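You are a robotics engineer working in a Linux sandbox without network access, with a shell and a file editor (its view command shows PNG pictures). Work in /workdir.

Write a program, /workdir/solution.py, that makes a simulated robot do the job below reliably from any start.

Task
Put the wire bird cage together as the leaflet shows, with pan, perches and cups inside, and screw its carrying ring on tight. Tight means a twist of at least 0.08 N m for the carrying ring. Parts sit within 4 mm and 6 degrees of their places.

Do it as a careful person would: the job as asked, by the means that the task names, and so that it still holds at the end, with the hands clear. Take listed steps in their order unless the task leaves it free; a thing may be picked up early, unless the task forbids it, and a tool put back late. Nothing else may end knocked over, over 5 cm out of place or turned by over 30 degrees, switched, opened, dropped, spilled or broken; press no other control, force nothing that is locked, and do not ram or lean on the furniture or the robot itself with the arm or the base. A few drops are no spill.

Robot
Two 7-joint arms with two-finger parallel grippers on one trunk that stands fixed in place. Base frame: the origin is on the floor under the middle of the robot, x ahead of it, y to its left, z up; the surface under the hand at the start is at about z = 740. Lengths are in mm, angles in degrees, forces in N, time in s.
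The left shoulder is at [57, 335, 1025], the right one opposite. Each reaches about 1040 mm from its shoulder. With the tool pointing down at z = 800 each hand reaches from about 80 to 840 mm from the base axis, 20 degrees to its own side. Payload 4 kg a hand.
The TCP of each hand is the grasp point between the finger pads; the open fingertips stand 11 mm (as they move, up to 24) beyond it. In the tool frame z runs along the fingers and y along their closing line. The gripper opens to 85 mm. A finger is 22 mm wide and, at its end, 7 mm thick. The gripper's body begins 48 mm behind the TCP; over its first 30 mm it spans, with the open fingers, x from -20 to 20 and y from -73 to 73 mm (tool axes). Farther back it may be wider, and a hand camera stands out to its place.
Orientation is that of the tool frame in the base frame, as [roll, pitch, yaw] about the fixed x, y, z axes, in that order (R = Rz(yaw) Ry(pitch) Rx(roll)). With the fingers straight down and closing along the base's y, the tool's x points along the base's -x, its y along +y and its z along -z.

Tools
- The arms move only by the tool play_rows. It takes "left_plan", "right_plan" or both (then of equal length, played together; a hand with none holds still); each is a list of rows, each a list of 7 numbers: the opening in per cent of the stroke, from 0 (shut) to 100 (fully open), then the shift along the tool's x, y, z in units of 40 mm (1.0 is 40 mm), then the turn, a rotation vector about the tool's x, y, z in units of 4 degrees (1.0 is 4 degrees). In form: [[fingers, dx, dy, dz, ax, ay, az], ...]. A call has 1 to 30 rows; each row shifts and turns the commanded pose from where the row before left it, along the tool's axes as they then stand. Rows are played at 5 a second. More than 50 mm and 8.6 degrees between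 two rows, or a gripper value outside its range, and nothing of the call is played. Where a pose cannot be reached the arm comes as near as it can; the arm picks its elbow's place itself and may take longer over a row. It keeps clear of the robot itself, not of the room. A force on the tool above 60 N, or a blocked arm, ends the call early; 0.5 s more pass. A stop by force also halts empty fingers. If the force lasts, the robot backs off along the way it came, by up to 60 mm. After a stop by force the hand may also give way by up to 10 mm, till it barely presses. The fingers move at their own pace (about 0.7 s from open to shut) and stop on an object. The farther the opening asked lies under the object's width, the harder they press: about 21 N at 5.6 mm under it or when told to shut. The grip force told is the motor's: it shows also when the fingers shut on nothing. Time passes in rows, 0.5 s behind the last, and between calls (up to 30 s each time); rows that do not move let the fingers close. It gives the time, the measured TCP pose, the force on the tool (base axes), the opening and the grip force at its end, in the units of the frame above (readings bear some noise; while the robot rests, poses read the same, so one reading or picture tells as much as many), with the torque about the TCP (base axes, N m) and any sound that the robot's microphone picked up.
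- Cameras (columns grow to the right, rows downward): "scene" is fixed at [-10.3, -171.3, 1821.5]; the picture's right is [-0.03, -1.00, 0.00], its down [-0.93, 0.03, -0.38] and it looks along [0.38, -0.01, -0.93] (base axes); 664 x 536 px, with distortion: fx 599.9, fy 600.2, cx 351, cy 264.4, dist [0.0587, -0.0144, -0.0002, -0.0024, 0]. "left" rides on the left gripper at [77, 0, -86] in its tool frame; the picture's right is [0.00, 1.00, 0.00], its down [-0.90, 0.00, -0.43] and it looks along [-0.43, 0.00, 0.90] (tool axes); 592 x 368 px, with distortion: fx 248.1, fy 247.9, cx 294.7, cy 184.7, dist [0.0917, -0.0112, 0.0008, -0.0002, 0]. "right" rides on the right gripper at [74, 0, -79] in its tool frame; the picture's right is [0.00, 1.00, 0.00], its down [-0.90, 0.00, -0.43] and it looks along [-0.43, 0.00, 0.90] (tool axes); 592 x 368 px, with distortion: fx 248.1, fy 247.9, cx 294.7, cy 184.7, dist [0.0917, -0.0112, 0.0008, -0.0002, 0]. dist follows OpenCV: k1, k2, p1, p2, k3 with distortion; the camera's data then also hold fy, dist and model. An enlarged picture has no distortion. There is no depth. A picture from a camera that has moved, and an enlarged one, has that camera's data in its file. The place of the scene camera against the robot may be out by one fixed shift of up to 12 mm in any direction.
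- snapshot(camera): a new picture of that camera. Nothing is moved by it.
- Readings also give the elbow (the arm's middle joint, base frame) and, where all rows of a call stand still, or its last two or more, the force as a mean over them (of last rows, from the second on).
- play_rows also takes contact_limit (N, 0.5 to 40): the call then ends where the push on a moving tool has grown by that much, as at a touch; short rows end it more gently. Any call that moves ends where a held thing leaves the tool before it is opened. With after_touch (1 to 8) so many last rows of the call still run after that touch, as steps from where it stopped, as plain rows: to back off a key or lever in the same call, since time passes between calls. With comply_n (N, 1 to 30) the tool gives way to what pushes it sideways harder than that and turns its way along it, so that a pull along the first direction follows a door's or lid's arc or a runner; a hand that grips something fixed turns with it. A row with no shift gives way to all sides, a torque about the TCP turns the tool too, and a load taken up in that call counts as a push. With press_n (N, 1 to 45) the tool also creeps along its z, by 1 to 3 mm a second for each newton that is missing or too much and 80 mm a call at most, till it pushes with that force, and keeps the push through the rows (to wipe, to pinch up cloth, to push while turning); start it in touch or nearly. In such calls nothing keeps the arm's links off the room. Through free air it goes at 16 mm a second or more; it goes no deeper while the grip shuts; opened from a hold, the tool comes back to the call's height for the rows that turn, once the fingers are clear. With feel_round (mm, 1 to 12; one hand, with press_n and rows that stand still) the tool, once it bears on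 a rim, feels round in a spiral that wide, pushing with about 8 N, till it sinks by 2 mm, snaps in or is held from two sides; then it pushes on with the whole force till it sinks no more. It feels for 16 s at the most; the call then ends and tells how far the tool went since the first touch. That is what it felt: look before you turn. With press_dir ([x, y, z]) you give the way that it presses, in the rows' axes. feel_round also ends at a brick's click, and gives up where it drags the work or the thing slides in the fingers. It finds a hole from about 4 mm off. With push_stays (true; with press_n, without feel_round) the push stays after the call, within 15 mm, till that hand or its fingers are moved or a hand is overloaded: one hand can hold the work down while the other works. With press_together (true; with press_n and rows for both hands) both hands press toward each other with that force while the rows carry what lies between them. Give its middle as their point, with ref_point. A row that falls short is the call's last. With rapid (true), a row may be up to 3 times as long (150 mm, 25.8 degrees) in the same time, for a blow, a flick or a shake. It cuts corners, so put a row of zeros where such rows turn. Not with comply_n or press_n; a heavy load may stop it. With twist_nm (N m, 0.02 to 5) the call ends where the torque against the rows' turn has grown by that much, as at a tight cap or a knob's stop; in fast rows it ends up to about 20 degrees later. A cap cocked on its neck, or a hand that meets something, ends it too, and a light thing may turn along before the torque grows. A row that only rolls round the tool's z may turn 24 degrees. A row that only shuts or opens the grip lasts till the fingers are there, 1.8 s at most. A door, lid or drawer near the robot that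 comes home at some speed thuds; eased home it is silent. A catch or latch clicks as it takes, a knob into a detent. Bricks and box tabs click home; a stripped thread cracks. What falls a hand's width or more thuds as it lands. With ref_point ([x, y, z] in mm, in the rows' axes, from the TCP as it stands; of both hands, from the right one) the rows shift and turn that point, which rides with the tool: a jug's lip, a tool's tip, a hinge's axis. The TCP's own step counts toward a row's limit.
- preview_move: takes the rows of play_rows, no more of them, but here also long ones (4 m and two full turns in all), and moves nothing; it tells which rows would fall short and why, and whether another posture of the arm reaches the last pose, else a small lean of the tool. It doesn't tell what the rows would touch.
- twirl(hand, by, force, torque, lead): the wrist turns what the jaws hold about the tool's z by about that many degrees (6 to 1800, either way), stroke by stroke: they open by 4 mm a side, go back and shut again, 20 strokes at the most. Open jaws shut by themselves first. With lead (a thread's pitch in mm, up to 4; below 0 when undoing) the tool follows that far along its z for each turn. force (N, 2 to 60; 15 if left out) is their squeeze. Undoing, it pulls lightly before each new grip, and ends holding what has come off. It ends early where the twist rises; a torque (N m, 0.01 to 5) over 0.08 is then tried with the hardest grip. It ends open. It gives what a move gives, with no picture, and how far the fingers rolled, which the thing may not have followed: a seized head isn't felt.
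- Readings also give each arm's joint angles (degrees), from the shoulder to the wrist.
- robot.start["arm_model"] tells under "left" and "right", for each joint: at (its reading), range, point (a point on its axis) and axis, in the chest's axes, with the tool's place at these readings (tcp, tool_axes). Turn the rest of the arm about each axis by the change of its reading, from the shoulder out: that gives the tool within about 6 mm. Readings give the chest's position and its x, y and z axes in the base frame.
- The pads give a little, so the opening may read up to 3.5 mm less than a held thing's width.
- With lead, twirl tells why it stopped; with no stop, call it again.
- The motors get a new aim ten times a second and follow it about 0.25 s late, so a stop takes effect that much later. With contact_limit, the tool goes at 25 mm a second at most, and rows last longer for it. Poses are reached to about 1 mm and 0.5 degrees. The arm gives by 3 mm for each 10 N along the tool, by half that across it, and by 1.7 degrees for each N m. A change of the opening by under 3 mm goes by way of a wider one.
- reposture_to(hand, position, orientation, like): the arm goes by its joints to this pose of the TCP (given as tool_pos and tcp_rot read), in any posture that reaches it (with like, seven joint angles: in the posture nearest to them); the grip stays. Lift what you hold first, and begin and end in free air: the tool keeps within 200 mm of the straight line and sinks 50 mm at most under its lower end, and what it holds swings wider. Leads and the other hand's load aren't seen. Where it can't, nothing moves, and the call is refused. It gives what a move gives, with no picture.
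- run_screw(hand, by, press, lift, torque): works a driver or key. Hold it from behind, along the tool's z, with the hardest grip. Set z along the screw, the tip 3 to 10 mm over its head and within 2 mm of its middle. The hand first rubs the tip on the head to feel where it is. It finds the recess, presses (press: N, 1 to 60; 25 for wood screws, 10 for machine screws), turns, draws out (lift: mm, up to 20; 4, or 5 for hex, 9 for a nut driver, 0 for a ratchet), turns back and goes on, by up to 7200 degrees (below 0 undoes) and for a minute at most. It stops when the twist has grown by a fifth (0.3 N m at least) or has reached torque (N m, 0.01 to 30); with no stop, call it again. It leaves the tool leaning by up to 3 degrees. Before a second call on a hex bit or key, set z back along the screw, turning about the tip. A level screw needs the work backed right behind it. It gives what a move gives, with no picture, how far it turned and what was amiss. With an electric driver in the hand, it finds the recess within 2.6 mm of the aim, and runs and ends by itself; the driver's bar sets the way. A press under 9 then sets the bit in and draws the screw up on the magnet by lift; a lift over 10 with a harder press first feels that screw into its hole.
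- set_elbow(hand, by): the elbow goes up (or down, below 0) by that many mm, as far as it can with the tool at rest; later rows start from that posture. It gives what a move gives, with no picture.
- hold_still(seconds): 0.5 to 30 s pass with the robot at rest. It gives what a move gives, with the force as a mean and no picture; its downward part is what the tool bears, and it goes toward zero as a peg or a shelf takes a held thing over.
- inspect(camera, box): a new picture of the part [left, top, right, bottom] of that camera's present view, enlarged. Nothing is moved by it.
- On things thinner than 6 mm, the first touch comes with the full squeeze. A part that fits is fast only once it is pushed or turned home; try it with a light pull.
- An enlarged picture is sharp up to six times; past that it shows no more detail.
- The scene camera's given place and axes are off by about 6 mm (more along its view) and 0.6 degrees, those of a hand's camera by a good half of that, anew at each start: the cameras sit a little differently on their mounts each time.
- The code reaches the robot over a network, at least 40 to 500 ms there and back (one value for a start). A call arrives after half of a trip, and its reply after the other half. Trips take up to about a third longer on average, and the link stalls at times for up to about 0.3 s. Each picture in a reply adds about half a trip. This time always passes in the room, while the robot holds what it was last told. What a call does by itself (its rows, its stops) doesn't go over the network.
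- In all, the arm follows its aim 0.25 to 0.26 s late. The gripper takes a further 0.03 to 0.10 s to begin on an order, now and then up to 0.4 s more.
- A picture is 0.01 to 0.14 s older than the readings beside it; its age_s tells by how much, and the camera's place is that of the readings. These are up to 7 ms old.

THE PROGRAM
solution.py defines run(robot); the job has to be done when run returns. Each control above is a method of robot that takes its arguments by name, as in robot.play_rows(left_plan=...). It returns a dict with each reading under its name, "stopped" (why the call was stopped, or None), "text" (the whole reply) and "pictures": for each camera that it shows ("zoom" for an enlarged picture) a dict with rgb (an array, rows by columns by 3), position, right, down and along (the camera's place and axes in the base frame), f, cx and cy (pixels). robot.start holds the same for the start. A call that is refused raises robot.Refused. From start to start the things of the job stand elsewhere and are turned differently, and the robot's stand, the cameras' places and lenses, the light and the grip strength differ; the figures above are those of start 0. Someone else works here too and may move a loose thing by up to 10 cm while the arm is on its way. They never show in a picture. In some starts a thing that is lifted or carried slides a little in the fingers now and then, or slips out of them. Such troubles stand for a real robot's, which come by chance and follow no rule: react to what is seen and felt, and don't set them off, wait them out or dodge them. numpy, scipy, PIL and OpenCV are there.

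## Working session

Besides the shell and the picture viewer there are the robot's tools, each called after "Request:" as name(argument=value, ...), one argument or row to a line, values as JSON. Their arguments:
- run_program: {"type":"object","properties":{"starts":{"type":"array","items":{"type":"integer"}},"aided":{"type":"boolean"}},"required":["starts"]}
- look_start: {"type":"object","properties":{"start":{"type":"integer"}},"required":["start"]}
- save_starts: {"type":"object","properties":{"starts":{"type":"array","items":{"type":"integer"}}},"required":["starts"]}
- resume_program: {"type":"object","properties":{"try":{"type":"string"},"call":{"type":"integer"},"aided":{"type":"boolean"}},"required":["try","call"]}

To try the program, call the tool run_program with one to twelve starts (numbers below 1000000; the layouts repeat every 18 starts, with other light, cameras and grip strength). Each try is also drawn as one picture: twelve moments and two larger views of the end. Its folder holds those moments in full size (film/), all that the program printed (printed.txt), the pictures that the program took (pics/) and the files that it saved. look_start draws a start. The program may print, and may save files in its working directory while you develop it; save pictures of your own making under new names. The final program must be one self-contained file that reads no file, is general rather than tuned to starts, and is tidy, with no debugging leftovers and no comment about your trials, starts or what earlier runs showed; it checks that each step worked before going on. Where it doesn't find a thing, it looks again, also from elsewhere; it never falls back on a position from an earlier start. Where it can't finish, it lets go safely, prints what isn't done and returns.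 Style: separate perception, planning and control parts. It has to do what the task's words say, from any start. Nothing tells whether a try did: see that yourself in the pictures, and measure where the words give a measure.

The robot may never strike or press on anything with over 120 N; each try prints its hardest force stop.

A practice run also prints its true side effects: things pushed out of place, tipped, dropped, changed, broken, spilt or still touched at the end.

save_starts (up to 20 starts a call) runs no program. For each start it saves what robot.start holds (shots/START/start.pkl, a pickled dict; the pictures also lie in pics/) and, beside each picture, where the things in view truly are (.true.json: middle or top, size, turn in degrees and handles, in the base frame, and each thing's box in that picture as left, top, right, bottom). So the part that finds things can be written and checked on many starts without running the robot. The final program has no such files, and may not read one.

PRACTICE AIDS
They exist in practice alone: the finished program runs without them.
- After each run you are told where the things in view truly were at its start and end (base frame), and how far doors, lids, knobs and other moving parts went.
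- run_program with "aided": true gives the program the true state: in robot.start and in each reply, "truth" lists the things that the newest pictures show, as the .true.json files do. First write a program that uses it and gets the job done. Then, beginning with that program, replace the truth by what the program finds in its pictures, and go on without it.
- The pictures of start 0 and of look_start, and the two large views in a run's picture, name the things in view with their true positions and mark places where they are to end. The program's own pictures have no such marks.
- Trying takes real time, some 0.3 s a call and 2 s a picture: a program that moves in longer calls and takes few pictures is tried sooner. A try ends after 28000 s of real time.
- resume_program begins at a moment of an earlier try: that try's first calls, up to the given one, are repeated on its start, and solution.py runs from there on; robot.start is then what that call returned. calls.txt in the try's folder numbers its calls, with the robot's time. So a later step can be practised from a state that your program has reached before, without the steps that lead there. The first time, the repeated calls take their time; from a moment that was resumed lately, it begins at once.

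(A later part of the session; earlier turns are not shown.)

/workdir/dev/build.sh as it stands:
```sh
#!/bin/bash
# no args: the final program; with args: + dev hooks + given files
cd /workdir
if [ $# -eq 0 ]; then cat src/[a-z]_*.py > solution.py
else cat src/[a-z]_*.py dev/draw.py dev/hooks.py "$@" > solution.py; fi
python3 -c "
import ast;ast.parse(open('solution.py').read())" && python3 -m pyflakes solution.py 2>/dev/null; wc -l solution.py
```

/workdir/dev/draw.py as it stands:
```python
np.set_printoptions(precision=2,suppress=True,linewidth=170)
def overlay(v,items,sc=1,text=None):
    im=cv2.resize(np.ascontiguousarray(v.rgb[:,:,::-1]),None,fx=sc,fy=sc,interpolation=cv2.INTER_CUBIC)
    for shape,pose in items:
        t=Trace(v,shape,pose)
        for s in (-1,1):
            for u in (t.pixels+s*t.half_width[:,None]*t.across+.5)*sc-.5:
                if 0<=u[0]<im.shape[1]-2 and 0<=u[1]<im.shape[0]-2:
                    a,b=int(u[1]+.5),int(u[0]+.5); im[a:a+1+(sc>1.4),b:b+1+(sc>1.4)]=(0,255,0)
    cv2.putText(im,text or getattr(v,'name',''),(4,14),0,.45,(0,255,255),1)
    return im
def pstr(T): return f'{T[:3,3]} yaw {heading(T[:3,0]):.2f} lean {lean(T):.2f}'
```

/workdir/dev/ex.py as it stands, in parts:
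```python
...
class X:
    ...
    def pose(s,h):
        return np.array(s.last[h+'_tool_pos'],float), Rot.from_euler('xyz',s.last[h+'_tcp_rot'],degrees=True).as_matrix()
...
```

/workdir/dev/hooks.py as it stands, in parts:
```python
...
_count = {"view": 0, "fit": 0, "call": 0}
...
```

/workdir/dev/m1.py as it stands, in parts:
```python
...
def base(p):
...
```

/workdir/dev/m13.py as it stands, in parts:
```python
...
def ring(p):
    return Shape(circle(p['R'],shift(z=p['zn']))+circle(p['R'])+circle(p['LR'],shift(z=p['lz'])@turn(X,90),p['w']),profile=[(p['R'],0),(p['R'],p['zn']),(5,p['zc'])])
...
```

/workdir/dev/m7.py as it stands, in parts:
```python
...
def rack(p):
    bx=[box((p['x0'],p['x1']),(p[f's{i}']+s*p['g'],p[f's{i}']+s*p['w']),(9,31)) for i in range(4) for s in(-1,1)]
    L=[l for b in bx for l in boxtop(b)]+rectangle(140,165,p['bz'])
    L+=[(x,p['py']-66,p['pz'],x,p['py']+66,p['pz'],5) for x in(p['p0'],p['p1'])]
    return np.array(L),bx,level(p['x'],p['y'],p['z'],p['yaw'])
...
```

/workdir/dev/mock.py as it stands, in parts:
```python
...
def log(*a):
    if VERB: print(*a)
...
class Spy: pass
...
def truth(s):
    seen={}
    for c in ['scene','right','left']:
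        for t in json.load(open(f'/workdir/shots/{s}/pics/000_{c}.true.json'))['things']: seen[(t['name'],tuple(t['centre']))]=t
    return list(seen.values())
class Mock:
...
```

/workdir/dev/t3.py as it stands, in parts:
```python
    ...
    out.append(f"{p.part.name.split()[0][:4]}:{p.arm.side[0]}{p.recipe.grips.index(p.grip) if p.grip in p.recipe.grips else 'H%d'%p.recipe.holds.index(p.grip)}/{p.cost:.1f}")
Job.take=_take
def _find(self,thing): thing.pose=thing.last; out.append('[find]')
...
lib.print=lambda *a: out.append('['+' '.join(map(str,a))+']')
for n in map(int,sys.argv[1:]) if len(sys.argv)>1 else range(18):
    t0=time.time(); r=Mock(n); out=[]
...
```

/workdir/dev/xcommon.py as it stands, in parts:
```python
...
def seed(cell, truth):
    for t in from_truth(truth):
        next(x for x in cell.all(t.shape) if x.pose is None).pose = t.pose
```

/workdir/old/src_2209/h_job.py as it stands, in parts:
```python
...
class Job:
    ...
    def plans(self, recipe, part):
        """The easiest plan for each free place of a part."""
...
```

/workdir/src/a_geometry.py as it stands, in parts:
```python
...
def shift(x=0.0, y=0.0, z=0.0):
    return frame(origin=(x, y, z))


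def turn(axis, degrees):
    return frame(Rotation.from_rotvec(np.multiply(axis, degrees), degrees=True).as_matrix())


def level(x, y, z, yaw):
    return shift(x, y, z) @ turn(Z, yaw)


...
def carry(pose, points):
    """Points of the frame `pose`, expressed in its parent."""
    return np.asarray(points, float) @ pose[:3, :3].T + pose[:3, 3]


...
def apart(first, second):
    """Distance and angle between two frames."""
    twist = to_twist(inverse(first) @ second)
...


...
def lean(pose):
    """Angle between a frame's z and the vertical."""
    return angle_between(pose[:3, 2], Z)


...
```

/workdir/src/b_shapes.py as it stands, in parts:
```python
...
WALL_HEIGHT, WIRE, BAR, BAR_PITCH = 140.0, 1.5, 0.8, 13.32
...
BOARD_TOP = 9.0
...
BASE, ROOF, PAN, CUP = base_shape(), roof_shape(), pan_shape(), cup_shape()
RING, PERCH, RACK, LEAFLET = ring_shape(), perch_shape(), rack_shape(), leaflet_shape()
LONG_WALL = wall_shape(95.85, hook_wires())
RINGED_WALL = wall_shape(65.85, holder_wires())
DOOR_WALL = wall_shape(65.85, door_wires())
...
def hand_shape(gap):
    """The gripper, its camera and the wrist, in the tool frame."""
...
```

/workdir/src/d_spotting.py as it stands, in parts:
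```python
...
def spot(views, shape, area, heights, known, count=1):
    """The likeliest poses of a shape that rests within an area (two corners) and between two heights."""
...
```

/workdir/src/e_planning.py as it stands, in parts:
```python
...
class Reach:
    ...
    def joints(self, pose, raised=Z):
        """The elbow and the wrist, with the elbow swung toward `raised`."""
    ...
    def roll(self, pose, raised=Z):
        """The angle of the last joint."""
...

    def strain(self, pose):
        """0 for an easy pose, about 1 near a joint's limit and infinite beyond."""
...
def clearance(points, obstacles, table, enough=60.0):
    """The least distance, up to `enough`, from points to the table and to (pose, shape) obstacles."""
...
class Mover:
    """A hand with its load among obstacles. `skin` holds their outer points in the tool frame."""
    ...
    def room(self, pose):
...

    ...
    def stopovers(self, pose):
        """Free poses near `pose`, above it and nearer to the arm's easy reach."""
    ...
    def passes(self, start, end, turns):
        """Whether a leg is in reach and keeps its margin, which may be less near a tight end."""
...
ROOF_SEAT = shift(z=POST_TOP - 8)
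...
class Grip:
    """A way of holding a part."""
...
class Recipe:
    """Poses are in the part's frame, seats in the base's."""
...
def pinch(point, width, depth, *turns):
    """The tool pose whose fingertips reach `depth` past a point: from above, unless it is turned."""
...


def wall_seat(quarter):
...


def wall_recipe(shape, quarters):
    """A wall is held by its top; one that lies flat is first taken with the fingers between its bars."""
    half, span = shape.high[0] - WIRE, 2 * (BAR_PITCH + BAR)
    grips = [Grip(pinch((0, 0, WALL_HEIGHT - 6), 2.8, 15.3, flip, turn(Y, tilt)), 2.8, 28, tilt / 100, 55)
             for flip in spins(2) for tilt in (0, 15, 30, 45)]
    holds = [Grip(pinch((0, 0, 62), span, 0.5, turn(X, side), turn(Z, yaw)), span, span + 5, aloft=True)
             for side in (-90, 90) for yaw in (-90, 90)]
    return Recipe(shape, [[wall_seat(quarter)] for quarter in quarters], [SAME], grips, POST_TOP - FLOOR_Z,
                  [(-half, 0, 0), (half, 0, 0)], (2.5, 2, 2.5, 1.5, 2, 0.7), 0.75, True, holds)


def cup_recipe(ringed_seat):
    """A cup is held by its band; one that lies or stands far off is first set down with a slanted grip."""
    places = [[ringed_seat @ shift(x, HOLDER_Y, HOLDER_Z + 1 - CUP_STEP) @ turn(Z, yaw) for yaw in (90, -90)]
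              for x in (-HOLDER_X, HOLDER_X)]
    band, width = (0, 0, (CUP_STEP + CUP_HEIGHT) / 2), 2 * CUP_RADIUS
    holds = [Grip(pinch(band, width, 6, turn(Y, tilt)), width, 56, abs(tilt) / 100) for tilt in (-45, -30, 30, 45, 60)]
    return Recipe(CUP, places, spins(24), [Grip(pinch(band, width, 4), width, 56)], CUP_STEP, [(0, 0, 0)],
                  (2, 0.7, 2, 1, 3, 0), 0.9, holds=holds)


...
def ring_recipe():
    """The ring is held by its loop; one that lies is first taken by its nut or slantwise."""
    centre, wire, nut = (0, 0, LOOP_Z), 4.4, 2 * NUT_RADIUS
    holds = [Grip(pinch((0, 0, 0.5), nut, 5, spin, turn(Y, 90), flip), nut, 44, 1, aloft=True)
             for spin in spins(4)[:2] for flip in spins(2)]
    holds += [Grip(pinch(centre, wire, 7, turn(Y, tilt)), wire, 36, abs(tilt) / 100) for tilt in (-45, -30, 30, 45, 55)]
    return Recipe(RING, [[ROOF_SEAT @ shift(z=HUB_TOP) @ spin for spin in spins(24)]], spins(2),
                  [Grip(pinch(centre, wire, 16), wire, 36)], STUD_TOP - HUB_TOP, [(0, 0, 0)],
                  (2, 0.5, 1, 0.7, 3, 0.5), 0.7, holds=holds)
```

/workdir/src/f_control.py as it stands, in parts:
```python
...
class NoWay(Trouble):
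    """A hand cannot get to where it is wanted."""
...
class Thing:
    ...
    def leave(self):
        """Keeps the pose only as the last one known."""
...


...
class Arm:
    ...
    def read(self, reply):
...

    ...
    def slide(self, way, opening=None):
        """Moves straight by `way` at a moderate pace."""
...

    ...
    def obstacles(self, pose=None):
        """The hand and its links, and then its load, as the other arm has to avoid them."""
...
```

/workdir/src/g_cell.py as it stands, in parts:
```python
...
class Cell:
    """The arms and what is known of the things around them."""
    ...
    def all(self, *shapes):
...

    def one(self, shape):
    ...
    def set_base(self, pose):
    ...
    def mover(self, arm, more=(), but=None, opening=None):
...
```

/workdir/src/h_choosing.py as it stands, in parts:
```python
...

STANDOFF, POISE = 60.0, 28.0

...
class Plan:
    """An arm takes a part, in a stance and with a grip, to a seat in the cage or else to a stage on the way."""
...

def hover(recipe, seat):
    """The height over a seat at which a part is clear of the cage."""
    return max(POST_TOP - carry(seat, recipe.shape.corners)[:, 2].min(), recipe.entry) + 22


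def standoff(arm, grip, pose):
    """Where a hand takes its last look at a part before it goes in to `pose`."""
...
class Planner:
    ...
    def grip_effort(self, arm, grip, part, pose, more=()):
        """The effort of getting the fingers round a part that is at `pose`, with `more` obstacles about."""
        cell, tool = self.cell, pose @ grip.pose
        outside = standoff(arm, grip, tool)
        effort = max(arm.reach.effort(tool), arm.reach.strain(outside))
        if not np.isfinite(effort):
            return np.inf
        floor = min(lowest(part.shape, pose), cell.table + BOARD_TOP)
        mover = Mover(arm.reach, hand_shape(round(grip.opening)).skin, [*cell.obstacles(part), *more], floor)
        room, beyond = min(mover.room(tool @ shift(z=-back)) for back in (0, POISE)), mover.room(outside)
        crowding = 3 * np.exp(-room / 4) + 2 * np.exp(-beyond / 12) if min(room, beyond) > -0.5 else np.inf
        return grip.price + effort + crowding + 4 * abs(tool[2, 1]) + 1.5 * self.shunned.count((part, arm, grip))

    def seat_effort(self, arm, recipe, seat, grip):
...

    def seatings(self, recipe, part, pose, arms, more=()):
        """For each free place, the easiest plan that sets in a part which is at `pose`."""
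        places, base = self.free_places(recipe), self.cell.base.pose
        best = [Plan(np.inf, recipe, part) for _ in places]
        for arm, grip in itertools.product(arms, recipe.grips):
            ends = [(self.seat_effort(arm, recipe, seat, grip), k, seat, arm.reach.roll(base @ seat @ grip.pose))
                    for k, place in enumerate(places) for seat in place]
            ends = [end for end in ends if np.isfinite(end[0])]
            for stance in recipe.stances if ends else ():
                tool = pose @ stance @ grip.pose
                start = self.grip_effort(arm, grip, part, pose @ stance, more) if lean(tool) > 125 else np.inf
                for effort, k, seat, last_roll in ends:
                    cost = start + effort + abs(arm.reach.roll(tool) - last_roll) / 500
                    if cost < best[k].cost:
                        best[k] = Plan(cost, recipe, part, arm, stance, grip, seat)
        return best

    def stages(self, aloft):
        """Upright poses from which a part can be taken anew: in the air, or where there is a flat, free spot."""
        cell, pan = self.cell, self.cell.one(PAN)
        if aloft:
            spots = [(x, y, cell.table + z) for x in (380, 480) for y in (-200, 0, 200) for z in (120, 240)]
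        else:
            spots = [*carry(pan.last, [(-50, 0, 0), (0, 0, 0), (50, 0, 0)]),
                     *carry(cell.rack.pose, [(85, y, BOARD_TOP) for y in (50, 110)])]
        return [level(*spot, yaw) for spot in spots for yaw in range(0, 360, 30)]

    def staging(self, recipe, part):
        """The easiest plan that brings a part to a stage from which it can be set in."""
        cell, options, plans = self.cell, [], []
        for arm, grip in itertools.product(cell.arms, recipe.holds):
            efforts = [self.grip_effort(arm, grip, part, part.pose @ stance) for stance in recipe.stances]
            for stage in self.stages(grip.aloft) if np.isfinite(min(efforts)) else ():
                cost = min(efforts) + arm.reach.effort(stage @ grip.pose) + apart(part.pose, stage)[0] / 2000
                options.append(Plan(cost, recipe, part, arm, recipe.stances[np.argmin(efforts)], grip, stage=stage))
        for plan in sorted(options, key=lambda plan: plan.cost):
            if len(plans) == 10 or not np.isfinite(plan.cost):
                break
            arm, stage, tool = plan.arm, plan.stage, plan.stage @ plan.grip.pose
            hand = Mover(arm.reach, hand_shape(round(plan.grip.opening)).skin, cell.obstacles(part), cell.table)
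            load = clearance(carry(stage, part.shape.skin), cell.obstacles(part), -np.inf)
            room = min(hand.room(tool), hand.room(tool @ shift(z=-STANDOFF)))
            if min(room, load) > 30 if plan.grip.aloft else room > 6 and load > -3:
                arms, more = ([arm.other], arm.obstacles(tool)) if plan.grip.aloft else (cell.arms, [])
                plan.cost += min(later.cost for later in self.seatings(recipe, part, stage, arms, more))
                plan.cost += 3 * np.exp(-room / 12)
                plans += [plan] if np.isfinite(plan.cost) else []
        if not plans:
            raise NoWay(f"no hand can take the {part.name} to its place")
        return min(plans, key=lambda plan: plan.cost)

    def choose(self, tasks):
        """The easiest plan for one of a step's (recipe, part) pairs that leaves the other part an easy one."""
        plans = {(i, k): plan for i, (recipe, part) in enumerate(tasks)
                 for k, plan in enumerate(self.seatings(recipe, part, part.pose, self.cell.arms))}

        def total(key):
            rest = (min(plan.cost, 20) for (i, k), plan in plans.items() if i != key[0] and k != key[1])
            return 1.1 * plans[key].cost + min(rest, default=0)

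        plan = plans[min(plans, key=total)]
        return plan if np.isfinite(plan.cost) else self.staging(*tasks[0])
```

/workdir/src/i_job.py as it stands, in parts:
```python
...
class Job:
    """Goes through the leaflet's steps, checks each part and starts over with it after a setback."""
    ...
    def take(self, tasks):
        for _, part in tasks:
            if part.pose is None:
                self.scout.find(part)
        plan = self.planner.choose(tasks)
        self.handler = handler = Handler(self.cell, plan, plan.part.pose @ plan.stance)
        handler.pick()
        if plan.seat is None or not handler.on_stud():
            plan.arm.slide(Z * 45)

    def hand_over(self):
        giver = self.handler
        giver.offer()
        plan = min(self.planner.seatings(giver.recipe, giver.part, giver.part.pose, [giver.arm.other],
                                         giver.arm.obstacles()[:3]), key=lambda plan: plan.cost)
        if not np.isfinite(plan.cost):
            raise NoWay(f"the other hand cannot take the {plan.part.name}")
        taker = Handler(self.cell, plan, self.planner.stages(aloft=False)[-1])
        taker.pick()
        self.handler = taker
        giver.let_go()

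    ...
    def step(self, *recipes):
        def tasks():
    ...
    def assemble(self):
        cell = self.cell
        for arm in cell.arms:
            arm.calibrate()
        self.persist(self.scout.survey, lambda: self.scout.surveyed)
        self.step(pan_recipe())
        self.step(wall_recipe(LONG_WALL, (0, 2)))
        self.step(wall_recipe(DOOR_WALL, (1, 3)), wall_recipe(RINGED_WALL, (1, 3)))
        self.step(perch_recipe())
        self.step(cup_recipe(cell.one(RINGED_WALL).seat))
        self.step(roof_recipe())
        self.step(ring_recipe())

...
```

```bash
cd /workdir && python3 - <<'PYEOF'
import re
p='src/h_choosing.py'; s=open(p).read()
s=s.replace('''    def seatings(self, recipe''','''    def ends(self):
        """The ends that the door wall and the ringed wall may take: either, unless the cups are hard to reach at one."""
        def effort(quarter):
            cups = cup_recipe(wall_seat(quarter))
            return max(min(self.seat_effort(arm, cups, seat, cups.grips[0]) for arm in self.cell.arms for seat in place)
                       for place in cups.places)

        near, far = sorted((1, 3), key=effort)
        return [(1, 3), (1, 3)] if effort(far) < 0.4 else [(far,), (near,)]

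    def seatings(self, recipe''')
open(p,'w').write(s)
p='src/i_job.py'; s=open(p).read()
s=s.replace('''self.step(wall_recipe(DOOR_WALL, (1, 3)), wall_recipe(RINGED_WALL, (1, 3)))''','''self.step(*map(wall_recipe, (DOOR_WALL, RINGED_WALL), self.planner.ends()))''')
open(p,'w').write(s)
PYEOF
cd dev && cat > t11.py <<'PYEOF'
import sys
src=open('t3.py').read().replace("for n in map","""
def _travel(self,arm,goal,opening=None,_t=Cell.travel):
    try: _t(self,arm,goal,opening)
    except NoWay:
        m=self.mover(arm,arm.other.obstacles(),opening=opening)
        print('NOWAY',arm.side,pstr(arm.pose),pstr(goal),'room',m.room(arm.pose),m.room(goal),'strain',arm.reach.strain(arm.pose),arm.reach.strain(goal),'roll',arm.joints[6],arm.reach.roll(goal),len(m.stopovers(arm.pose)),len(m.stopovers(goal)))
        for p in m.stopovers(arm.pose): print('  o',pstr(p),m.passes(arm.pose,p,0))
        for p in m.stopovers(goal): print('  i',pstr(p),m.passes(p,goal,0))
        import traceback; traceback.print_stack(limit=4); raise SystemExit
Cell.travel=_travel
for n in map""")
exec(src)
PYEOF
OMP_NUM_THREADS=1 python3 t11.py 11 & OMP_NUM_THREADS=1 python3 t3.py 5; wait
```

```text
NOWAY right [591.43 163.69 936.71] yaw 88.93 lean 164.49 [ 520.06 -223.14 1060.63] yaw -148.00 lean 165.00 room 23.39596559248733 22.0 strain inf 0.19197769475414797 roll 52.87692616930545 -162.80327024655207 7 8
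  o [564.41 110.11 936.71] yaw 88.93 lean 164.49 True
  o [ 564.41  110.11 1006.71] yaw 88.93 lean 164.49 False
  o [ 528.39   38.68 1066.71] yaw 88.93 lean 164.49 False
  o [ 483.36  -50.61 1066.71] yaw 88.93 lean 164.49 False
  o [ 528.39   38.68 1136.71] yaw 88.93 lean 164.49 False
  o [ 483.36  -50.61 1136.71] yaw 88.93 lean 164.49 False
  o [ 483.36  -50.61 1216.71] yaw 88.93 lean 164.49 False
  i [ 520.06 -223.14 1060.63] yaw -148.00 lean 165.00 True
  i [ 460.32 -228.79 1060.63] yaw -148.00 lean 165.00 True
  i [ 380.68 -236.32 1060.63] yaw -148.00 lean 165.00 True
  i [ 520.06 -223.14 1090.63] yaw -148.00 lean 165.00 True
  i [ 460.32 -228.79 1090.63] yaw -148.00 lean 165.00 True
  i [ 380.68 -236.32 1090.63] yaw -148.00 lean 165.00 True
  i [ 460.32 -228.79 1130.63] yaw -148.00 lean 165.00 True
  i [ 380.68 -236.32 1130.63] yaw -148.00 lean 165.00 True
5 pan:r0/1.4 long:l1/0.6 long:l6/1.0 ring:l4/0.6 door:l3/2.0 perc:r0/1.6 perc:r0/2.5 cup:r0/0.1 cup:r0/0.7 roof:r9/0.3 carr:r0/0.5 t=361 calls=230 cpu=43  File "/workdir/src/i_job.py", line 310, in advance
    self.deliver()
  File "/workdir/src/i_job.py", line 262, in deliver
    handler.set_in()
  File "/workdir/src/i_job.py", line 132, in set_in
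    cell.travel(arm, shift(z=clear) @ self.seat_pose() @ inverse(arm.grip))
  File "<string>", line 30, in _travel
```

```bash
cd /workdir && python3 - <<'PYEOF'
p='src/h_choosing.py'; s=open(p).read()
s=s.replace('STANDOFF, POISE = 60.0, 28.0','STANDOFF, POISE, LIFT = 60.0, 28.0, 45.0')
s=s.replace('''        outside = standoff(arm, grip, tool)
        effort = max(arm.reach.effort(tool), arm.reach.strain(outside))
''','''        outside, lifted = standoff(arm, grip, tool), shift(z=LIFT + part.shape.radius / 3) @ tool
        effort = max(arm.reach.effort(tool), arm.reach.strain(outside), arm.reach.strain(lifted))
''')
open(p,'w').write(s)
p='src/i_job.py'; s=open(p).read()
s=s.replace("plan.arm.slide(Z * 45)","plan.arm.slide(Z * LIFT)")
open(p,'w').write(s)
PYEOF
cat > dev/w.py <<'PYEOF'
import traceback
_print, _run = print, run
def print(*a): _print(*a); log("!!", *a)
def say(*a): log("##", *a)
def _wrap(cls, name, after=None):
    inner = getattr(cls, name)
    def outer(self, *a, **k):
        log(f">> {name}", *[x.name if isinstance(x, Thing) else "" for x in a], f"cpu {time.process_time():.0f}")
        r = inner(self, *a, **k)
        if after: after(self, r, *a)
        return r
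    setattr(cls, name, outer)
def _plan(self, p, *a):
    g = p.recipe.grips.index(p.grip) if p.grip in p.recipe.grips else "H%d" % p.recipe.holds.index(p.grip)
    log(f"## plan {p.part.name} {p.arm.side} grip {g} cost {p.cost:.2f} from {pstr(p.part.pose)} to {pstr(p.seat if p.seat is not None else p.stage)}")
def _stock(self, r, *a):
    for t in self.cell.things: log("## thing", t.name, None if t.pose is None else pstr(t.pose))
def _checked(self, r, *a):
    log("## DONE call", _count["call"], "t", self.cell.arms[0].robot.last["time_s"], f"real {time.time() - _t0:.0f}")
_wrap(Planner, "choose", _plan); _wrap(Scout, "survey", _stock); _wrap(Job, "check", _checked)
_wrap(Arm, "calibrate", lambda self, r: log("## calibrated", r))
for c, n in ((Scout, "examine"), (Scout, "find"), (Scout, "search"), (Scout, "take_stock"), (Job, "recover"), (Job, "hand_over"), (Job, "stand_down"), (Handler, "pick"),
             (Handler, "set_in"), (Handler, "put_down"), (Handler, "lower"), (Handler, "screw_on")): _wrap(c, n)
_t0 = time.time()
def run(robot):
    try: _run(Spy(robot))
    except Exception:
        print(traceback.format_exc())
PYEOF
cd dev; OMP_NUM_THREADS=1 python3 t3.py 11 & OMP_NUM_THREADS=1 python3 t3.py 5; wait; cd ..; dev/build.sh dev/w.py
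```

```text
11 pan:r1/1.3 long:l0/0.7 [Setback: no hand can take the long wall to its place.] [Setback: no hand can take the long wall to its place.] [Setback: no hand can take the long wall to its place.] [Setback: no hand can take the long wall to its place.] [Setback: no hand can take the long wall to its place.] [Setback: no hand can take the long wall to its place.] [Setback: no hand can take the long wall to its place.] [Setback: no hand can take the long wall to its place.] [Setback: no hand can take the long wall to its place.] [Setback: no hand can take the long wall to its place.] [Giving up because no hand can take the long wall to its place. Not fitted: door wall, ringed wall, long wall, perch, perch, roof, cup, cup, carrying ring.] t=88 calls=49 cpu=12
5 pan:r0/1.4 long:l1/0.6 long:l6/1.0 ring:l4/0.6 door:l3/2.0 perc:r0/1.6 perc:r0/2.5 cup:r0/0.1 cup:r0/0.7 roof:r9/0.3 carr:r0/0.5 t=361 calls=230 cpu=36
2094 solution.py
```

```bash
cd /workdir/dev && cat > t10.py <<'PYEOF'
import sys
import mock; from mock import *
import lib
n=int(sys.argv[1])
r=Mock(n); job=Job(r); cell=job.cell; seed(cell,truth(n)); P=job.planner
rec=wall_recipe(LONG_WALL,(0,2))
for w in cell.all(LONG_WALL): print(pstr(w.pose))
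for pl in rec.places: print('seat',pstr(cell.base.pose@pl[0]))
for arm in cell.arms:
    for k,g in enumerate(rec.grips):
        print(arm.side,k,'pick',[round(P.grip_effort(arm,g,w,w.pose),2) for w in cell.all(LONG_WALL)],[(round(arm.reach.strain(w.pose@g.pose),2),round(arm.reach.strain(shift(z=45)@w.pose@g.pose),2),round(arm.reach.roll(w.pose@g.pose))) for w in cell.all(LONG_WALL)],'seat',[(round(P.seat_effort(arm,rec,pl[0],g),2), round(arm.reach.roll(cell.base.pose@pl[0]@g.pose))) for pl in rec.places])
PYEOF
python3 t10.py 11 | sed 's/np.float64//g'
```

```text
[651.48 167.   749.43] yaw -90.00 lean 4.00
[581.48 166.   749.43] yaw -90.00 lean 4.00
seat [ 518.09 -224.36  754.  ] yaw 32.00 lean 0.00
seat [ 443.91 -105.64  754.  ] yaw -148.00 lean 0.00
left 0 pick [(0.95), (0.33)] [((0.24), (0.4), -104), ((0.0), (0.0), -105)] seat [(inf, 99), ((0.36), -80)]
left 1 pick [inf, (0.62)] [((0.53), (0.76), -111), ((0.0), (0.04), -116)] seat [(inf, 101), ((0.22), -95)]
left 2 pick [inf, (1.13)] [((1.12), inf, -114), ((0.11), (0.2), -123)] seat [(inf, 103), ((0.11), -109)]
left 3 pick [inf, (2.3)] [(inf, inf, -106), ((0.49), (0.83), -125)] seat [(inf, 104), ((0.04), -121)]
left 4 pick [(0.95), (0.33)] [((0.24), (0.4), 76), ((0.0), (0.0), 75)] seat [(inf, -81), ((0.36), 100)]
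left 5 pick [(0.83), (0.49)] [((0.08), (0.18), 87), ((0.0), (0.0), 89)] seat [(inf, -84), ((0.58), 113)]
left 6 pick [(0.85), (0.7)] [((0.01), (0.06), 100), ((0.0), (0.0), 106)] seat [(inf, -90), ((1.02), 122)]
left 7 pick [(1.08), (0.97)] [((0.0), (0.01), 113), ((0.0), (0.0), 121)] seat [(inf, -91), ((1.64), 127)]
right 0 pick [inf, inf] [(inf, inf, 52), (inf, inf, 48)] seat [((0.85), -160), ((0.0), 2)]
right 1 pick [inf, inf] [(inf, inf, 54), ((0.91), inf, 55)] seat [((1.12), -165), ((0.06), 3)]
right 2 pick [inf, (1.1)] [(inf, inf, 65), ((0.16), (0.26), 71)] seat [((inf), -166), (inf, 20)]
right 3 pick [(1.64), (0.98)] [((0.37), (0.47), 85), ((0.0), (0.0), 95)] seat [((inf), -165), ((inf), -180)]
right 4 pick [inf, inf] [(inf, inf, -128), (inf, inf, -132)] seat [((0.0), 20), ((1.42), -178)]
right 5 pick [inf, inf] [(inf, inf, -129), (inf, inf, -132)] seat [((0.01), 31), ((1.51), -178)]
right 6 pick [inf, inf] [(inf, inf, -127), (inf, inf, -131)] seat [((0.72), 84), ((inf), -178)]
right 7 pick [inf, inf] [(inf, inf, -124), (inf, inf, -127)] seat [((1.46), 161), ((inf), -178)]
```

```bash
cd /workdir && python3 - <<'PYEOF'
p='src/e_planning.py'; s=open(p).read()
s=s.replace('''    """A wall is held by its top; one that lies flat is first taken with the fingers between its bars."""''','''    """A wall is held by its top. One hand may take it for the other by a corner or, if it lies, by three bars."""''')
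s=s.replace('''             for side in (-90, 90) for yaw in (-90, 90)]
    return Recipe(shape, [[wall''','''             for side in (-90, 90) for yaw in (-90, 90)]
    holds += [Grip(pinch(carry(flip, (half - 4, 0, WALL_HEIGHT - 6)), 2.8, 15.3, flip, turn(Y, tilt)), 2.8, 28, 0, 55, True)
              for flip in spins(2) for tilt in (45, 60)]
    return Recipe(shape, [[wall''')
open(p,'w').write(s)
PYEOF
cd dev; OMP_NUM_THREADS=1 python3 t3.py 11 & OMP_NUM_THREADS=1 python3 t3.py 2 2>&1 | tail -1; wait
```

```text
2 pan:r0/1.5 long:l4/0.4 long:l1/0.9 door:l0/0.4 ring:lH0/2.8 perc:r0/1.4 perc:r0/1.4 cup:r0/0.0 cup:l0/0.4 roof:r0/0.1 carr:r0/0.5 t=418 calls=249 cpu=38
11 pan:r1/1.3 long:l0/0.7 long:lH6/0.9 door:r1/0.8 ring:l5/0.9 perc:r0/1.5 perc:r0/1.5 cup:r0/0.0 cup:r0/0.4 roof:r1/0.2 [Setback: no hand can take the carrying ring to its place.] [Setback: no hand can take the carrying ring to its place.] [Setback: no hand can take the carrying ring to its place.] [Setback: no hand can take the carrying ring to its place.] [Setback: no hand can take the carrying ring to its place.] [Setback: no hand can take the carrying ring to its place.] [Setback: no hand can take the carrying ring to its place.] [Setback: no hand can take the carrying ring to its place.] [Setback: no hand can take the carrying ring to its place.] [Setback: no hand can take the carrying ring to its place.] [Giving up because no hand can take the carrying ring to its place. Not fitted: carrying ring.] t=370 calls=222 cpu=68
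```

```bash
cd /workdir/dev && cat > t12.py <<'PYEOF'
import sys
import mock; from mock import *
import lib
n=int(sys.argv[1])
r=Mock(n); job=Job(r); cell=job.cell; seed(cell,truth(n)); P=job.planner
for t in cell.all(PAN,LONG_WALL,DOOR_WALL,RINGED_WALL,PERCH,CUP,ROOF): t.leave()
roof=cell.one(ROOF); roof.seat=ROOF_SEAT; cell.set_base(cell.base.pose)
rec=ring_recipe(); ring=cell.one(RING); print(ring.pose)
arm=cell.arms[1]
for k,g in enumerate(rec.holds):
    o=[]
    for s in rec.stances:
        tool=ring.pose@s@g.pose
        o.append((round(float(P.grip_effort(arm,g,ring,ring.pose@s)),2), round(float(arm.reach.effort(tool)),2), round(float(lean(tool))), round(float(carry(tool,hand_shape(round(g.opening)).skin)[:,2].min()-740),1)))
    print(k,o)
for g in rec.holds[:4]:
  for st in P.stages(True)[::6]:
    tool=st@g.pose
    e=arm.reach.effort(tool)
    if np.isfinite(e): print(pstr(st),e,min(p.cost for p in P.seatings(rec,ring,st,[arm.other],arm.obstacles(tool))),min(p.cost for p in P.seatings(rec,ring,st,[arm.other])))
PYEOF
python3 t12.py 11 | head -50
```

```text
[[  -0.99   -0.04   -0.15  387.7 ]
 [  -0.16    0.27    0.95 -723.36]
 [   0.      0.96   -0.28  755.15]
 [   0.      0.      0.      1.  ]]
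0 [(inf, inf, 90, -55.5), (inf, inf, 90, -55.5)]
1 [(inf, inf, 90, -50.5), (inf, inf, 90, -50.5)]
2 [(1.77, 0.45, 164, 9.1), (inf, inf, 16, -357.8)]
3 [(1.77, 0.45, 164, 9.1), (inf, inf, 16, -357.8)]
4 [(inf, 0.63, 79, -121.4), (inf, inf, 79, -121.4)]
5 [(inf, 0.31, 76, -135.0), (inf, inf, 76, -135.0)]
6 [(inf, inf, 76, -135.0), (inf, 0.31, 76, -135.0)]
7 [(inf, inf, 79, -121.4), (inf, 0.63, 79, -121.4)]
8 [(inf, inf, 81, -109.2), (inf, inf, 81, -109.2)]
[480.   0. 860.] yaw 180.00 lean 0.00 1.5388272625243729 inf inf
[480.   0. 980.] yaw 180.00 lean 0.00 1.5928772159889975 inf inf
[480. 200. 860.] yaw 180.00 lean 0.00 0.8695600727163338 inf inf
[480. 200. 980.] yaw 180.00 lean 0.00 0.5801279457695709 inf inf
[480.   0. 860.] yaw 180.00 lean 0.00 0.2742537286206329 inf inf
[480.   0. 980.] yaw 180.00 lean 0.00 0.2749154130972841 inf inf
[480. 200. 860.] yaw 180.00 lean 0.00 0.2742537286206329 inf inf
[480. 200. 980.] yaw 180.00 lean 0.00 0.2742537286206329 inf inf
[ 380. -200.  860.] yaw 180.00 lean 0.00 1.357722732399817 inf inf
[ 380. -200.  980.] yaw 180.00 lean 0.00 1.2888960201642325 inf inf
[380.   0. 860.] yaw 180.00 lean 0.00 0.9899247153533025 inf inf
[380.   0. 980.] yaw 180.00 lean 0.00 1.5418197680311316 inf inf
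[380. 200. 860.] yaw 180.00 lean 0.00 1.3976425533957457 inf inf
[380. 200. 980.] yaw 180.00 lean 0.00 1.2601904121203384 inf inf
[ 480. -200.  860.] yaw 180.00 lean 0.00 1.1695781468911255 inf inf
[ 480. -200.  980.] yaw 180.00 lean 0.00 0.9051185485663977 inf inf
[480.   0. 860.] yaw 180.00 lean 0.00 1.3793153596446017 inf inf
[480.   0. 980.] yaw 180.00 lean 0.00 1.0024357824886465 inf inf
[480. 200. 860.] yaw 180.00 lean 0.00 1.1433066249856911 inf inf
[480. 200. 980.] yaw 180.00 lean 0.00 0.830049928837271 inf inf
[ 380. -200.  860.] yaw 180.00 lean 0.00 0.0 inf inf
[ 380. -200.  980.] yaw 180.00 lean 0.00 0.0 inf inf
[380.   0. 860.] yaw 180.00 lean 0.00 0.0 inf inf
[380.   0. 980.] yaw 180.00 lean 0.00 0.09807889771968277 inf inf
[380. 200. 860.] yaw 180.00 lean 0.00 0.0 inf inf
[380. 200. 980.] yaw 180.00 lean 0.00 0.0 inf inf
[ 480. -200.  860.] yaw 180.00 lean 0.00 1.2868012272447398e-05 inf inf
[ 480. -200.  980.] yaw 180.00 lean 0.00 0.055412125933513655 inf inf
[480.   0. 860.] yaw 180.00 lean 0.00 0.0 inf inf
[480.   0. 980.] yaw 180.00 lean 0.00 0.0 inf inf
[480. 200. 860.] yaw 180.00 lean 0.00 0.0 inf inf
[480. 200. 980.] yaw 180.00 lean 0.00 0.0 inf inf
```

```bash
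cd /workdir && python3 - <<'PYEOF'
p='src/h_choosing.py'; s=open(p).read()
a=s.index('    def stages(self'); b=s.index('    def choose(self')
s=s[:a]+'''    def stages(self, aloft):
        """Upright poses from which a part can be taken anew: in the air, or where there is a flat, free spot."""
        cell, pan = self.cell, self.cell.one(PAN)
        if aloft:
            spots = [(x, y, cell.table + z) for x in (380, 480) for y in (-200, 0, 200) for z in (120, 240)]
        else:
            spots = [*carry(pan.last, [(-50, 0, 0), (0, 0, 0), (50, 0, 0)]),
                     *carry(cell.rack.pose, [(93, y, BOARD_TOP) for y in (-80, 20, 110)])]
        return [level(*spot, yaw) for spot in spots for yaw in range(0, 360, 30)]

    def stagings(self, recipe, part, pose, arms, holds, more=()):
        """Plans that bring a part from `pose` to a stage from which it can go on, the easier ones first."""
        cell, options = self.cell, []
        for arm, grip in itertools.product(arms, holds):
            efforts = [self.grip_effort(arm, grip, part, pose @ stance, more) for stance in recipe.stances]
            for stage in self.stages(grip.aloft) if np.isfinite(min(efforts)) else ():
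                cost = min(efforts) + arm.reach.effort(stage @ grip.pose) + apart(pose, stage)[0] / 2000
                options.append(Plan(cost, recipe, part, arm, recipe.stances[np.argmin(efforts)], grip, stage=stage))
        for plan in sorted((plan for plan in options if np.isfinite(plan.cost)), key=cost_of):
            arm, stage, tool = plan.arm, plan.stage, plan.stage @ plan.grip.pose
            hand = Mover(arm.reach, hand_shape(round(plan.grip.opening)).skin, cell.obstacles(part), cell.table)
            load = clearance(carry(stage, part.shape.skin), cell.obstacles(part), -np.inf)
            room = min(hand.room(tool), hand.room(tool @ shift(z=-STANDOFF)))
            if plan.grip.aloft and min(room, load) > 30:
                later = self.takeover(recipe, part, stage, arm, tool)
            elif not plan.grip.aloft and room > 6 and load > -3:
                later = min(self.seatings(recipe, part, stage, cell.arms), key=cost_of)
            else:
                continue
            plan.cost += later.cost + 3 * np.exp(-room / 12)
            if np.isfinite(plan.cost):
                yield plan

    def takeover(self, recipe, part, pose, giver, tool):
        """The easiest plan for the other hand to take a part that the giver holds at `pose` from the pose `tool`."""
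        arms, more = [giver.other], giver.obstacles(tool)[:3]
        plan = min(self.seatings(recipe, part, pose, arms, more), key=cost_of)
        holds = [grip for grip in recipe.holds if not grip.aloft]
        return plan if np.isfinite(plan.cost) else next(self.stagings(recipe, part, pose, arms, holds, more), plan)

'''+s[b:]
s=s.replace('''        plan = plans[min(plans, key=total)]
        return plan if np.isfinite(plan.cost) else self.staging(*tasks[0])
''','''        plan = plans[min(plans, key=total)]
        if not np.isfinite(plan.cost):
            recipe, part = tasks[0]
            stagings = self.stagings(recipe, part, part.pose, self.cell.arms, recipe.holds)
            plan = min(itertools.islice(stagings, 10), key=cost_of, default=plan)
        if not np.isfinite(plan.cost):
            raise NoWay(f"no hand can take the {plan.part.name} to its place")
        return plan
''')
s=s.replace('''def hover(recipe''','''def cost_of(plan):
    return plan.cost


def hover(recipe''')
open(p,'w').write(s)
p='src/i_job.py'; s=open(p).read()
s=s.replace('''        plan = min(self.planner.seatings(giver.recipe, giver.part, giver.part.pose, [giver.arm.other],
                                         giver.arm.obstacles()[:3]), key=lambda plan: plan.cost)
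''','''        plan = self.planner.takeover(giver.recipe, giver.part, giver.part.pose, giver.arm, giver.arm.pose)
''')
open(p,'w').write(s)
p='src/e_planning.py'; s=open(p).read()
s=s.replace("for tilt in (-45, -30, 30, 45, 60)]","for tilt in (-45, -30, 0, 30, 45, 60)]").replace("for tilt in (-45, -30, 30, 45, 55)]","for tilt in (-45, -30, 0, 30, 45, 55)]")
open(p,'w').write(s)
PYEOF
cd dev; sed -i 's/^Job.take=_take/Job.take=_take\ndef _ho(self,_h=Job.hand_over):\n    _h(self); p=self.handler.plan; out.append(f"->{p.arm.side[0]}{p.recipe.grips.index(p.grip) if p.grip in p.recipe.grips else -p.recipe.holds.index(p.grip)}\/{p.cost:.1f}")\nJob.hand_over=_ho/' t3.py; OMP_NUM_THREADS=1 python3 t3.py 11 2>&1 | tail -5 & OMP_NUM_THREADS=1 python3 t3.py 7 2>&1 | tail -1; wait
```

```text
7 pan:r1/1.7 long:l0/0.4 long:l7/1.9 door:r0/0.6 ring:l5/0.8 perc:r0/1.5 perc:r0/1.5 cup:r0/0.1 cup:r0/0.1 roof:r7/0.1 carr:rH8/2.0 carr:r0/0.1 t=405 calls=248 cpu=46
/workdir/src/f_control.py:87: UserWarning: Gimbal lock detected. Setting third angle to zero since it is not possible to uniquely determine all angles.
  stopped = self.call("play_rows", **{f"{self.side}_plan": rows[:30]}, **options)["stopped"]
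11 pan:r1/1.3 long:l0/0.7 long:lH6/0.9 ->r4/0.3 door:r1/0.8 ring:l5/0.9 perc:r0/1.5 perc:r0/1.5 cup:r0/0.0 cup:r0/0.4 roof:r1/0.2 carr:rH3/3.2 ->l-6/1.0 carr:r0/0.1 t=475 calls=273 cpu=69
```

```bash
cd /workdir && dev/build.sh dev/w.py
```

```text
2111 solution.py
```

Request:
run_program(
  starts=[36,37,38,39,40,41,42,43,44,45,46,47],
)

```text
start 36: the program crashed; ended at 0 s after 0 calls; force stops 0; side effects: none; picture: runs/025_start36/film.png
truly, at the start (base frame, mm): cage base middle [468.0, -182.0, 818.0], turned -94.0 degrees; tin pan middle [327.0, -435.0, 758.0], turned -90.0 degrees; cage roof middle [534.0, -520.0, 791.0], turned -175.0 degrees; long cage wall middle [568.0, 143.0, 819.0], turned -98.0 degrees; long cage wall middle [499.0, 152.0, 819.0], turned -98.0 degrees; ringed cage wall middle [422.0, 163.0, 817.0], turned -98.0 degrees; cage door wall middle [327.0, 175.0, 819.0], turned -98.0 degrees; wooden perch middle [342.0, 65.0, 764.0], turned -98.0 degrees; blue feed cup middle [301.0, -643.0, 756.0], turned -180.0 degrees; wooden perch middle [336.0, 23.0, 764.0], turned -98.0 degrees; blue feed cup middle [285.0, -187.0, 756.0], turned -51.0 degrees; carrying ring middle [538.0, -713.0, 765.0], turned 26.0 degrees; leaflet middle [738.0, -155.0, 873.0], turned -87.0 degrees; parts board middle [431.0, 126.0, 755.0], turned -98.0 degrees; parts board middle [425.0, -470.0, 744.0], turned -90.0 degrees
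truly, at the end (base frame, mm): cage base middle [468.0, -182.0, 818.0], turned -94.0 degrees; tin pan middle [327.0, -435.0, 758.0], turned -90.0 degrees; cage roof middle [534.0, -520.0, 791.0], turned -175.0 degrees; long cage wall middle [568.0, 143.0, 819.0], turned -98.0 degrees; long cage wall middle [499.0, 152.0, 819.0], turned -98.0 degrees; ringed cage wall middle [422.0, 163.0, 817.0], turned -98.0 degrees; cage door wall middle [327.0, 175.0, 819.0], turned -98.0 degrees; wooden perch middle [342.0, 65.0, 764.0], turned -98.0 degrees; blue feed cup middle [301.0, -643.0, 756.0], turned -180.0 degrees; wooden perch middle [336.0, 23.0, 764.0], turned -98.0 degrees; blue feed cup middle [285.0, -187.0, 756.0], turned -51.0 degrees; carrying ring middle [538.0, -713.0, 765.0], turned 26.0 degrees; leaflet middle [738.0, -155.0, 873.0], turned -87.0 degrees; parts board middle [431.0, 126.0, 755.0], turned -98.0 degrees; parts board middle [425.0, -470.0, 744.0], turned -90.0 degrees
Traceback (most recent call last):
  File "solution.py", line 2109, in run
    try: _run(Spy(robot))
         ~~~~^^^^^^^^^^^^
  File "solution.py", line 2009, in run
    job.assemble()
    ~~~~~~~~~~~~^^
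  File "solution.py", line 1984, in assemble
    arm.calibrate()
    ~~~~~~~~~~~~~^^
  File "solution.py", line 2091, in outer
    log(f">> {name}", *[x.name if isinstance(x, Thing) else "" for x in a], f"cpu {time.process_time():.0f}")
    ~~~^^^^^^^^^^^^^^^^^^^^^^^^^^^^^^^^^^^^^^^^^^^^^^^^^^^^^^^^^^^^^^^^^^^^^^^^^^^^^^^^^^^^^^^^^^^^^^^^^^^^^^
  File "solution.py", line 2032, in log
    def log(*a): print(*a, file=_log)
                 ~~~~~^^^^^^^^^^^^^^^
TypeError: print() got an unexpected keyword argument 'file'

Traceback (most recent call last):
  File "solution.py", line 2109, in run
    try: _run(Spy(robot))
         ~~~~^^^^^^^^^^^^
  File "solution.py", line 2009, in run
    job.assemble()
    ~~~~~~~~~~~~^^
  File "solution.py", line 1984, in assemble
    arm.calibrate()
    ~~~~~~~~~~~~~^^
  File "solution.py", line 2091, in outer
    log(f">> {name}", *[x.name if isinstance(x, Thing) else "" for x in a], f"cpu {time.process_time():.0f}")
    ~~~^^^^^^^^^^^^^^^^^^^^^^^^^^^^^^^^^^^^^^^^^^^^^^^^^^^^^^^^^^^^^^^^^^^^^^^^^^^^^^^^^^^^^^^^^^^^^^^^^^^^^^
  File "solution.py", line 2032, in log
    def log(*a): print(*a, file=_log)
                 ~~~~~^^^^^^^^^^^^^^^
TypeError: print() got an unexpected keyword argument 'file'

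During handling of the above exception, another exception occurred:

Traceback (most recent call last):
  File "solution.py", line 2111, in run
    print(traceback.format_exc())
    ~~~~~^^^^^^^^^^^^^^^^^^^^^^^^
  File "solution.py", line 2086, in print
    def print(*a): _print(*a); log("!!", *a)
                               ~~~^^^^^^^^^^
  File "solution.py", line 2032, in log
    def log(*a): print(*a, file=_log)
                 ~~~~~^^^^^^^^^^^^^^^
TypeError: print() got an unexpected keyword argument 'file'

start 37: the program crashed; ended at 0 s after 0 calls; force stops 0; side effects: none; picture: runs/025_start37/film.png
truly, at the start (base frame, mm): cage base middle [532.0, -153.0, 818.0], turned -174.0 degrees; tin pan middle [377.0, -385.0, 758.0], turned -90.0 degrees; cage roof middle [550.0, -395.0, 791.0], turned -90.0 degrees; long cage wall middle [604.0, 208.0, 819.0], turned -95.0 degrees; long cage wall middle [534.0, 214.0, 819.0], turned -95.0 degrees; ringed cage wall middle [457.0, 222.0, 817.0], turned -95.0 degrees; cage door wall middle [361.0, 231.0, 819.0], turned -95.0 degrees; wooden perch middle [381.0, 121.0, 764.0], turned -95.0 degrees; blue feed cup middle [341.0, -618.0, 756.0], turned -104.0 degrees; wooden perch middle [377.0, 78.0, 764.0], turned -95.0 degrees; blue feed cup middle [365.0, -529.0, 765.0], turned -165.0 degrees; carrying ring middle [651.0, -609.0, 765.0], turned 166.0 degrees; parts board middle [467.0, 185.0, 755.0], turned -95.0 degrees; parts board middle [475.0, -420.0, 744.0], turned -90.0 degrees; leaflet middle [795.0, -148.0, 873.0], turned -89.0 degrees
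truly, at the end (base frame, mm): cage base middle [532.0, -153.0, 818.0], turned -174.0 degrees; tin pan middle [377.0, -385.0, 758.0], turned -90.0 degrees; cage roof middle [550.0, -395.0, 791.0], turned -90.0 degrees; long cage wall middle [604.0, 208.0, 819.0], turned -95.0 degrees; long cage wall middle [534.0, 214.0, 819.0], turned -95.0 degrees; ringed cage wall middle [457.0, 222.0, 817.0], turned -95.0 degrees; cage door wall middle [361.0, 231.0, 819.0], turned -95.0 degrees; wooden perch middle [381.0, 121.0, 764.0], turned -95.0 degrees; blue feed cup middle [341.0, -618.0, 756.0], turned -104.0 degrees; wooden perch middle [377.0, 78.0, 764.0], turned -95.0 degrees; blue feed cup middle [365.0, -529.0, 765.0], turned -165.0 degrees; carrying ring middle [651.0, -609.0, 765.0], turned 166.0 degrees; parts board middle [467.0, 185.0, 755.0], turned -95.0 degrees; parts board middle [475.0, -420.0, 744.0], turned -90.0 degrees; leaflet middle [795.0, -148.0, 873.0], turned -89.0 degrees
Traceback (most recent call last):
  File "solution.py", line 2109, in run
    try: _run(Spy(robot))
         ~~~~^^^^^^^^^^^^
  File "solution.py", line 2009, in run
    job.assemble()
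    ~~~~~~~~~~~~^^
  File "solution.py", line 1984, in assemble
    arm.calibrate()
    ~~~~~~~~~~~~~^^
  File "solution.py", line 2091, in outer
    log(f">> {name}", *[x.name if isinstance(x, Thing) else "" for x in a], f"cpu {time.process_time():.0f}")
    ~~~^^^^^^^^^^^^^^^^^^^^^^^^^^^^^^^^^^^^^^^^^^^^^^^^^^^^^^^^^^^^^^^^^^^^^^^^^^^^^^^^^^^^^^^^^^^^^^^^^^^^^^
  File "solution.py", line 2032, in log
    def log(*a): print(*a, file=_log)
                 ~~~~~^^^^^^^^^^^^^^^
TypeError: print() got an unexpected keyword argument 'file'

Traceback (most recent call last):
  File "solution.py", line 2109, in run
    try: _run(Spy(robot))
         ~~~~^^^^^^^^^^^^
  File "solution.py", line 2009, in run
    job.assemble()
    ~~~~~~~~~~~~^^
  File "solution.py", line 1984, in assemble
    arm.calibrate()
    ~~~~~~~~~~~~~^^
  File "solution.py", line 2091, in outer
    log(f">> {name}", *[x.name if isinstance(x, Thing) else "" for x in a], f"cpu {time.process_time():.0f}")
    ~~~^^^^^^^^^^^^^^^^^^^^^^^^^^^^^^^^^^^^^^^^^^^^^^^^^^^^^^^^^^^^^^^^^^^^^^^^^^^^^^^^^^^^^^^^^^^^^^^^^^^^^^
  File "solution.py", line 2032, in log
    def log(*a): print(*a, file=_log)
                 ~~~~~^^^^^^^^^^^^^^^
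TypeError: print() got an unexpected keyword argument 'file'

During handling of the above exception, another exception occurred:

Traceback (most recent call last):
  File "solution.py", line 2111, in run
    print(traceback.format_exc())
    ~~~~~^^^^^^^^^^^^^^^^^^^^^^^^
  File "solution.py", line 2086, in print
    def print(*a): _print(*a); log("!!", *a)
                               ~~~^^^^^^^^^^
  File "solution.py", line 2032, in log
    def log(*a): print(*a, file=_log)
                 ~~~~~^^^^^^^^^^^^^^^
TypeError: print() got an unexpected keyword argument 'file'

start 38: the program crashed; ended at 0 s after 0 calls; force stops 0; side effects: none; picture: runs/025_start38/film.png
truly, at the start (base frame, mm): cage base middle [449.0, -83.0, 818.0], turned -91.0 degrees; tin pan middle [342.0, -364.0, 758.0], turned -85.0 degrees; cage roof middle [575.0, -454.0, 789.0], turned 76.0 degrees; long cage wall middle [577.0, 297.0, 819.0], turned -88.0 degrees; long cage wall middle [507.0, 294.0, 819.0], turned -88.0 degrees; ringed cage wall middle [290.0, 5.0, 761.0], turned 85.0 degrees; cage door wall middle [334.0, 288.0, 819.0], turned -88.0 degrees; wooden perch middle [367.0, 182.0, 764.0], turned -88.0 degrees; blue feed cup middle [292.0, -159.0, 756.0], turned 20.0 degrees; wooden perch middle [369.0, 139.0, 764.0], turned -88.0 degrees; blue feed cup middle [391.0, -616.0, 756.0], turned 124.0 degrees; carrying ring middle [306.0, -546.0, 774.0], turned 23.0 degrees; parts board middle [445.0, 257.0, 755.0], turned -88.0 degrees; leaflet middle [764.0, -27.0, 873.0], turned -90.0 degrees
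truly, at the end (base frame, mm): cage base middle [449.0, -83.0, 818.0], turned -91.0 degrees; tin pan middle [342.0, -364.0, 758.0], turned -85.0 degrees; cage roof middle [575.0, -454.0, 789.0], turned 76.0 degrees; long cage wall middle [577.0, 297.0, 819.0], turned -88.0 degrees; long cage wall middle [507.0, 294.0, 819.0], turned -88.0 degrees; ringed cage wall middle [290.0, 5.0, 761.0], turned 85.0 degrees; cage door wall middle [334.0, 288.0, 819.0], turned -88.0 degrees; wooden perch middle [367.0, 182.0, 764.0], turned -88.0 degrees; blue feed cup middle [292.0, -159.0, 756.0], turned 20.0 degrees; wooden perch middle [369.0, 139.0, 764.0], turned -88.0 degrees; blue feed cup middle [391.0, -616.0, 756.0], turned 124.0 degrees; carrying ring middle [306.0, -546.0, 774.0], turned 23.0 degrees; parts board middle [445.0, 257.0, 755.0], turned -88.0 degrees; leaflet middle [764.0, -27.0, 873.0], turned -90.0 degrees
Traceback (most recent call last):
  File "solution.py", line 2109, in run
    try: _run(Spy(robot))
         ~~~~^^^^^^^^^^^^
  File "solution.py", line 2009, in run
    job.assemble()
    ~~~~~~~~~~~~^^
  File "solution.py", line 1984, in assemble
    arm.calibrate()
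    ~~~~~~~~~~~~~^^
  File "solution.py", line 2091, in outer
    log(f">> {name}", *[x.name if isinstance(x, Thing) else "" for x in a], f"cpu {time.process_time():.0f}")
    ~~~^^^^^^^^^^^^^^^^^^^^^^^^^^^^^^^^^^^^^^^^^^^^^^^^^^^^^^^^^^^^^^^^^^^^^^^^^^^^^^^^^^^^^^^^^^^^^^^^^^^^^^
  File "solution.py", line 2032, in log
    def log(*a): print(*a, file=_log)
                 ~~~~~^^^^^^^^^^^^^^^
TypeError: print() got an unexpected keyword argument 'file'

Traceback (most recent call last):
  File "solution.py", line 2109, in run
    try: _run(Spy(robot))
         ~~~~^^^^^^^^^^^^
  File "solution.py", line 2009, in run
    job.assemble()
    ~~~~~~~~~~~~^^
  File "solution.py", line 1984, in assemble
    arm.calibrate()
    ~~~~~~~~~~~~~^^
  File "solution.py", line 2091, in outer
    log(f">> {name}", *[x.name if isinstance(x, Thing) else "" for x in a], f"cpu {time.process_time():.0f}")
    ~~~^^^^^^^^^^^^^^^^^^^^^^^^^^^^^^^^^^^^^^^^^^^^^^^^^^^^^^^^^^^^^^^^^^^^^^^^^^^^^^^^^^^^^^^^^^^^^^^^^^^^^^
  File "solution.py", line 2032, in log
    def log(*a): print(*a, file=_log)
                 ~~~~~^^^^^^^^^^^^^^^
TypeError: print() got an unexpected keyword argument 'file'

During handling of the above exception, another exception occurred:

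Traceback (most recent call last):
  File "solution.py", line 2111, in run
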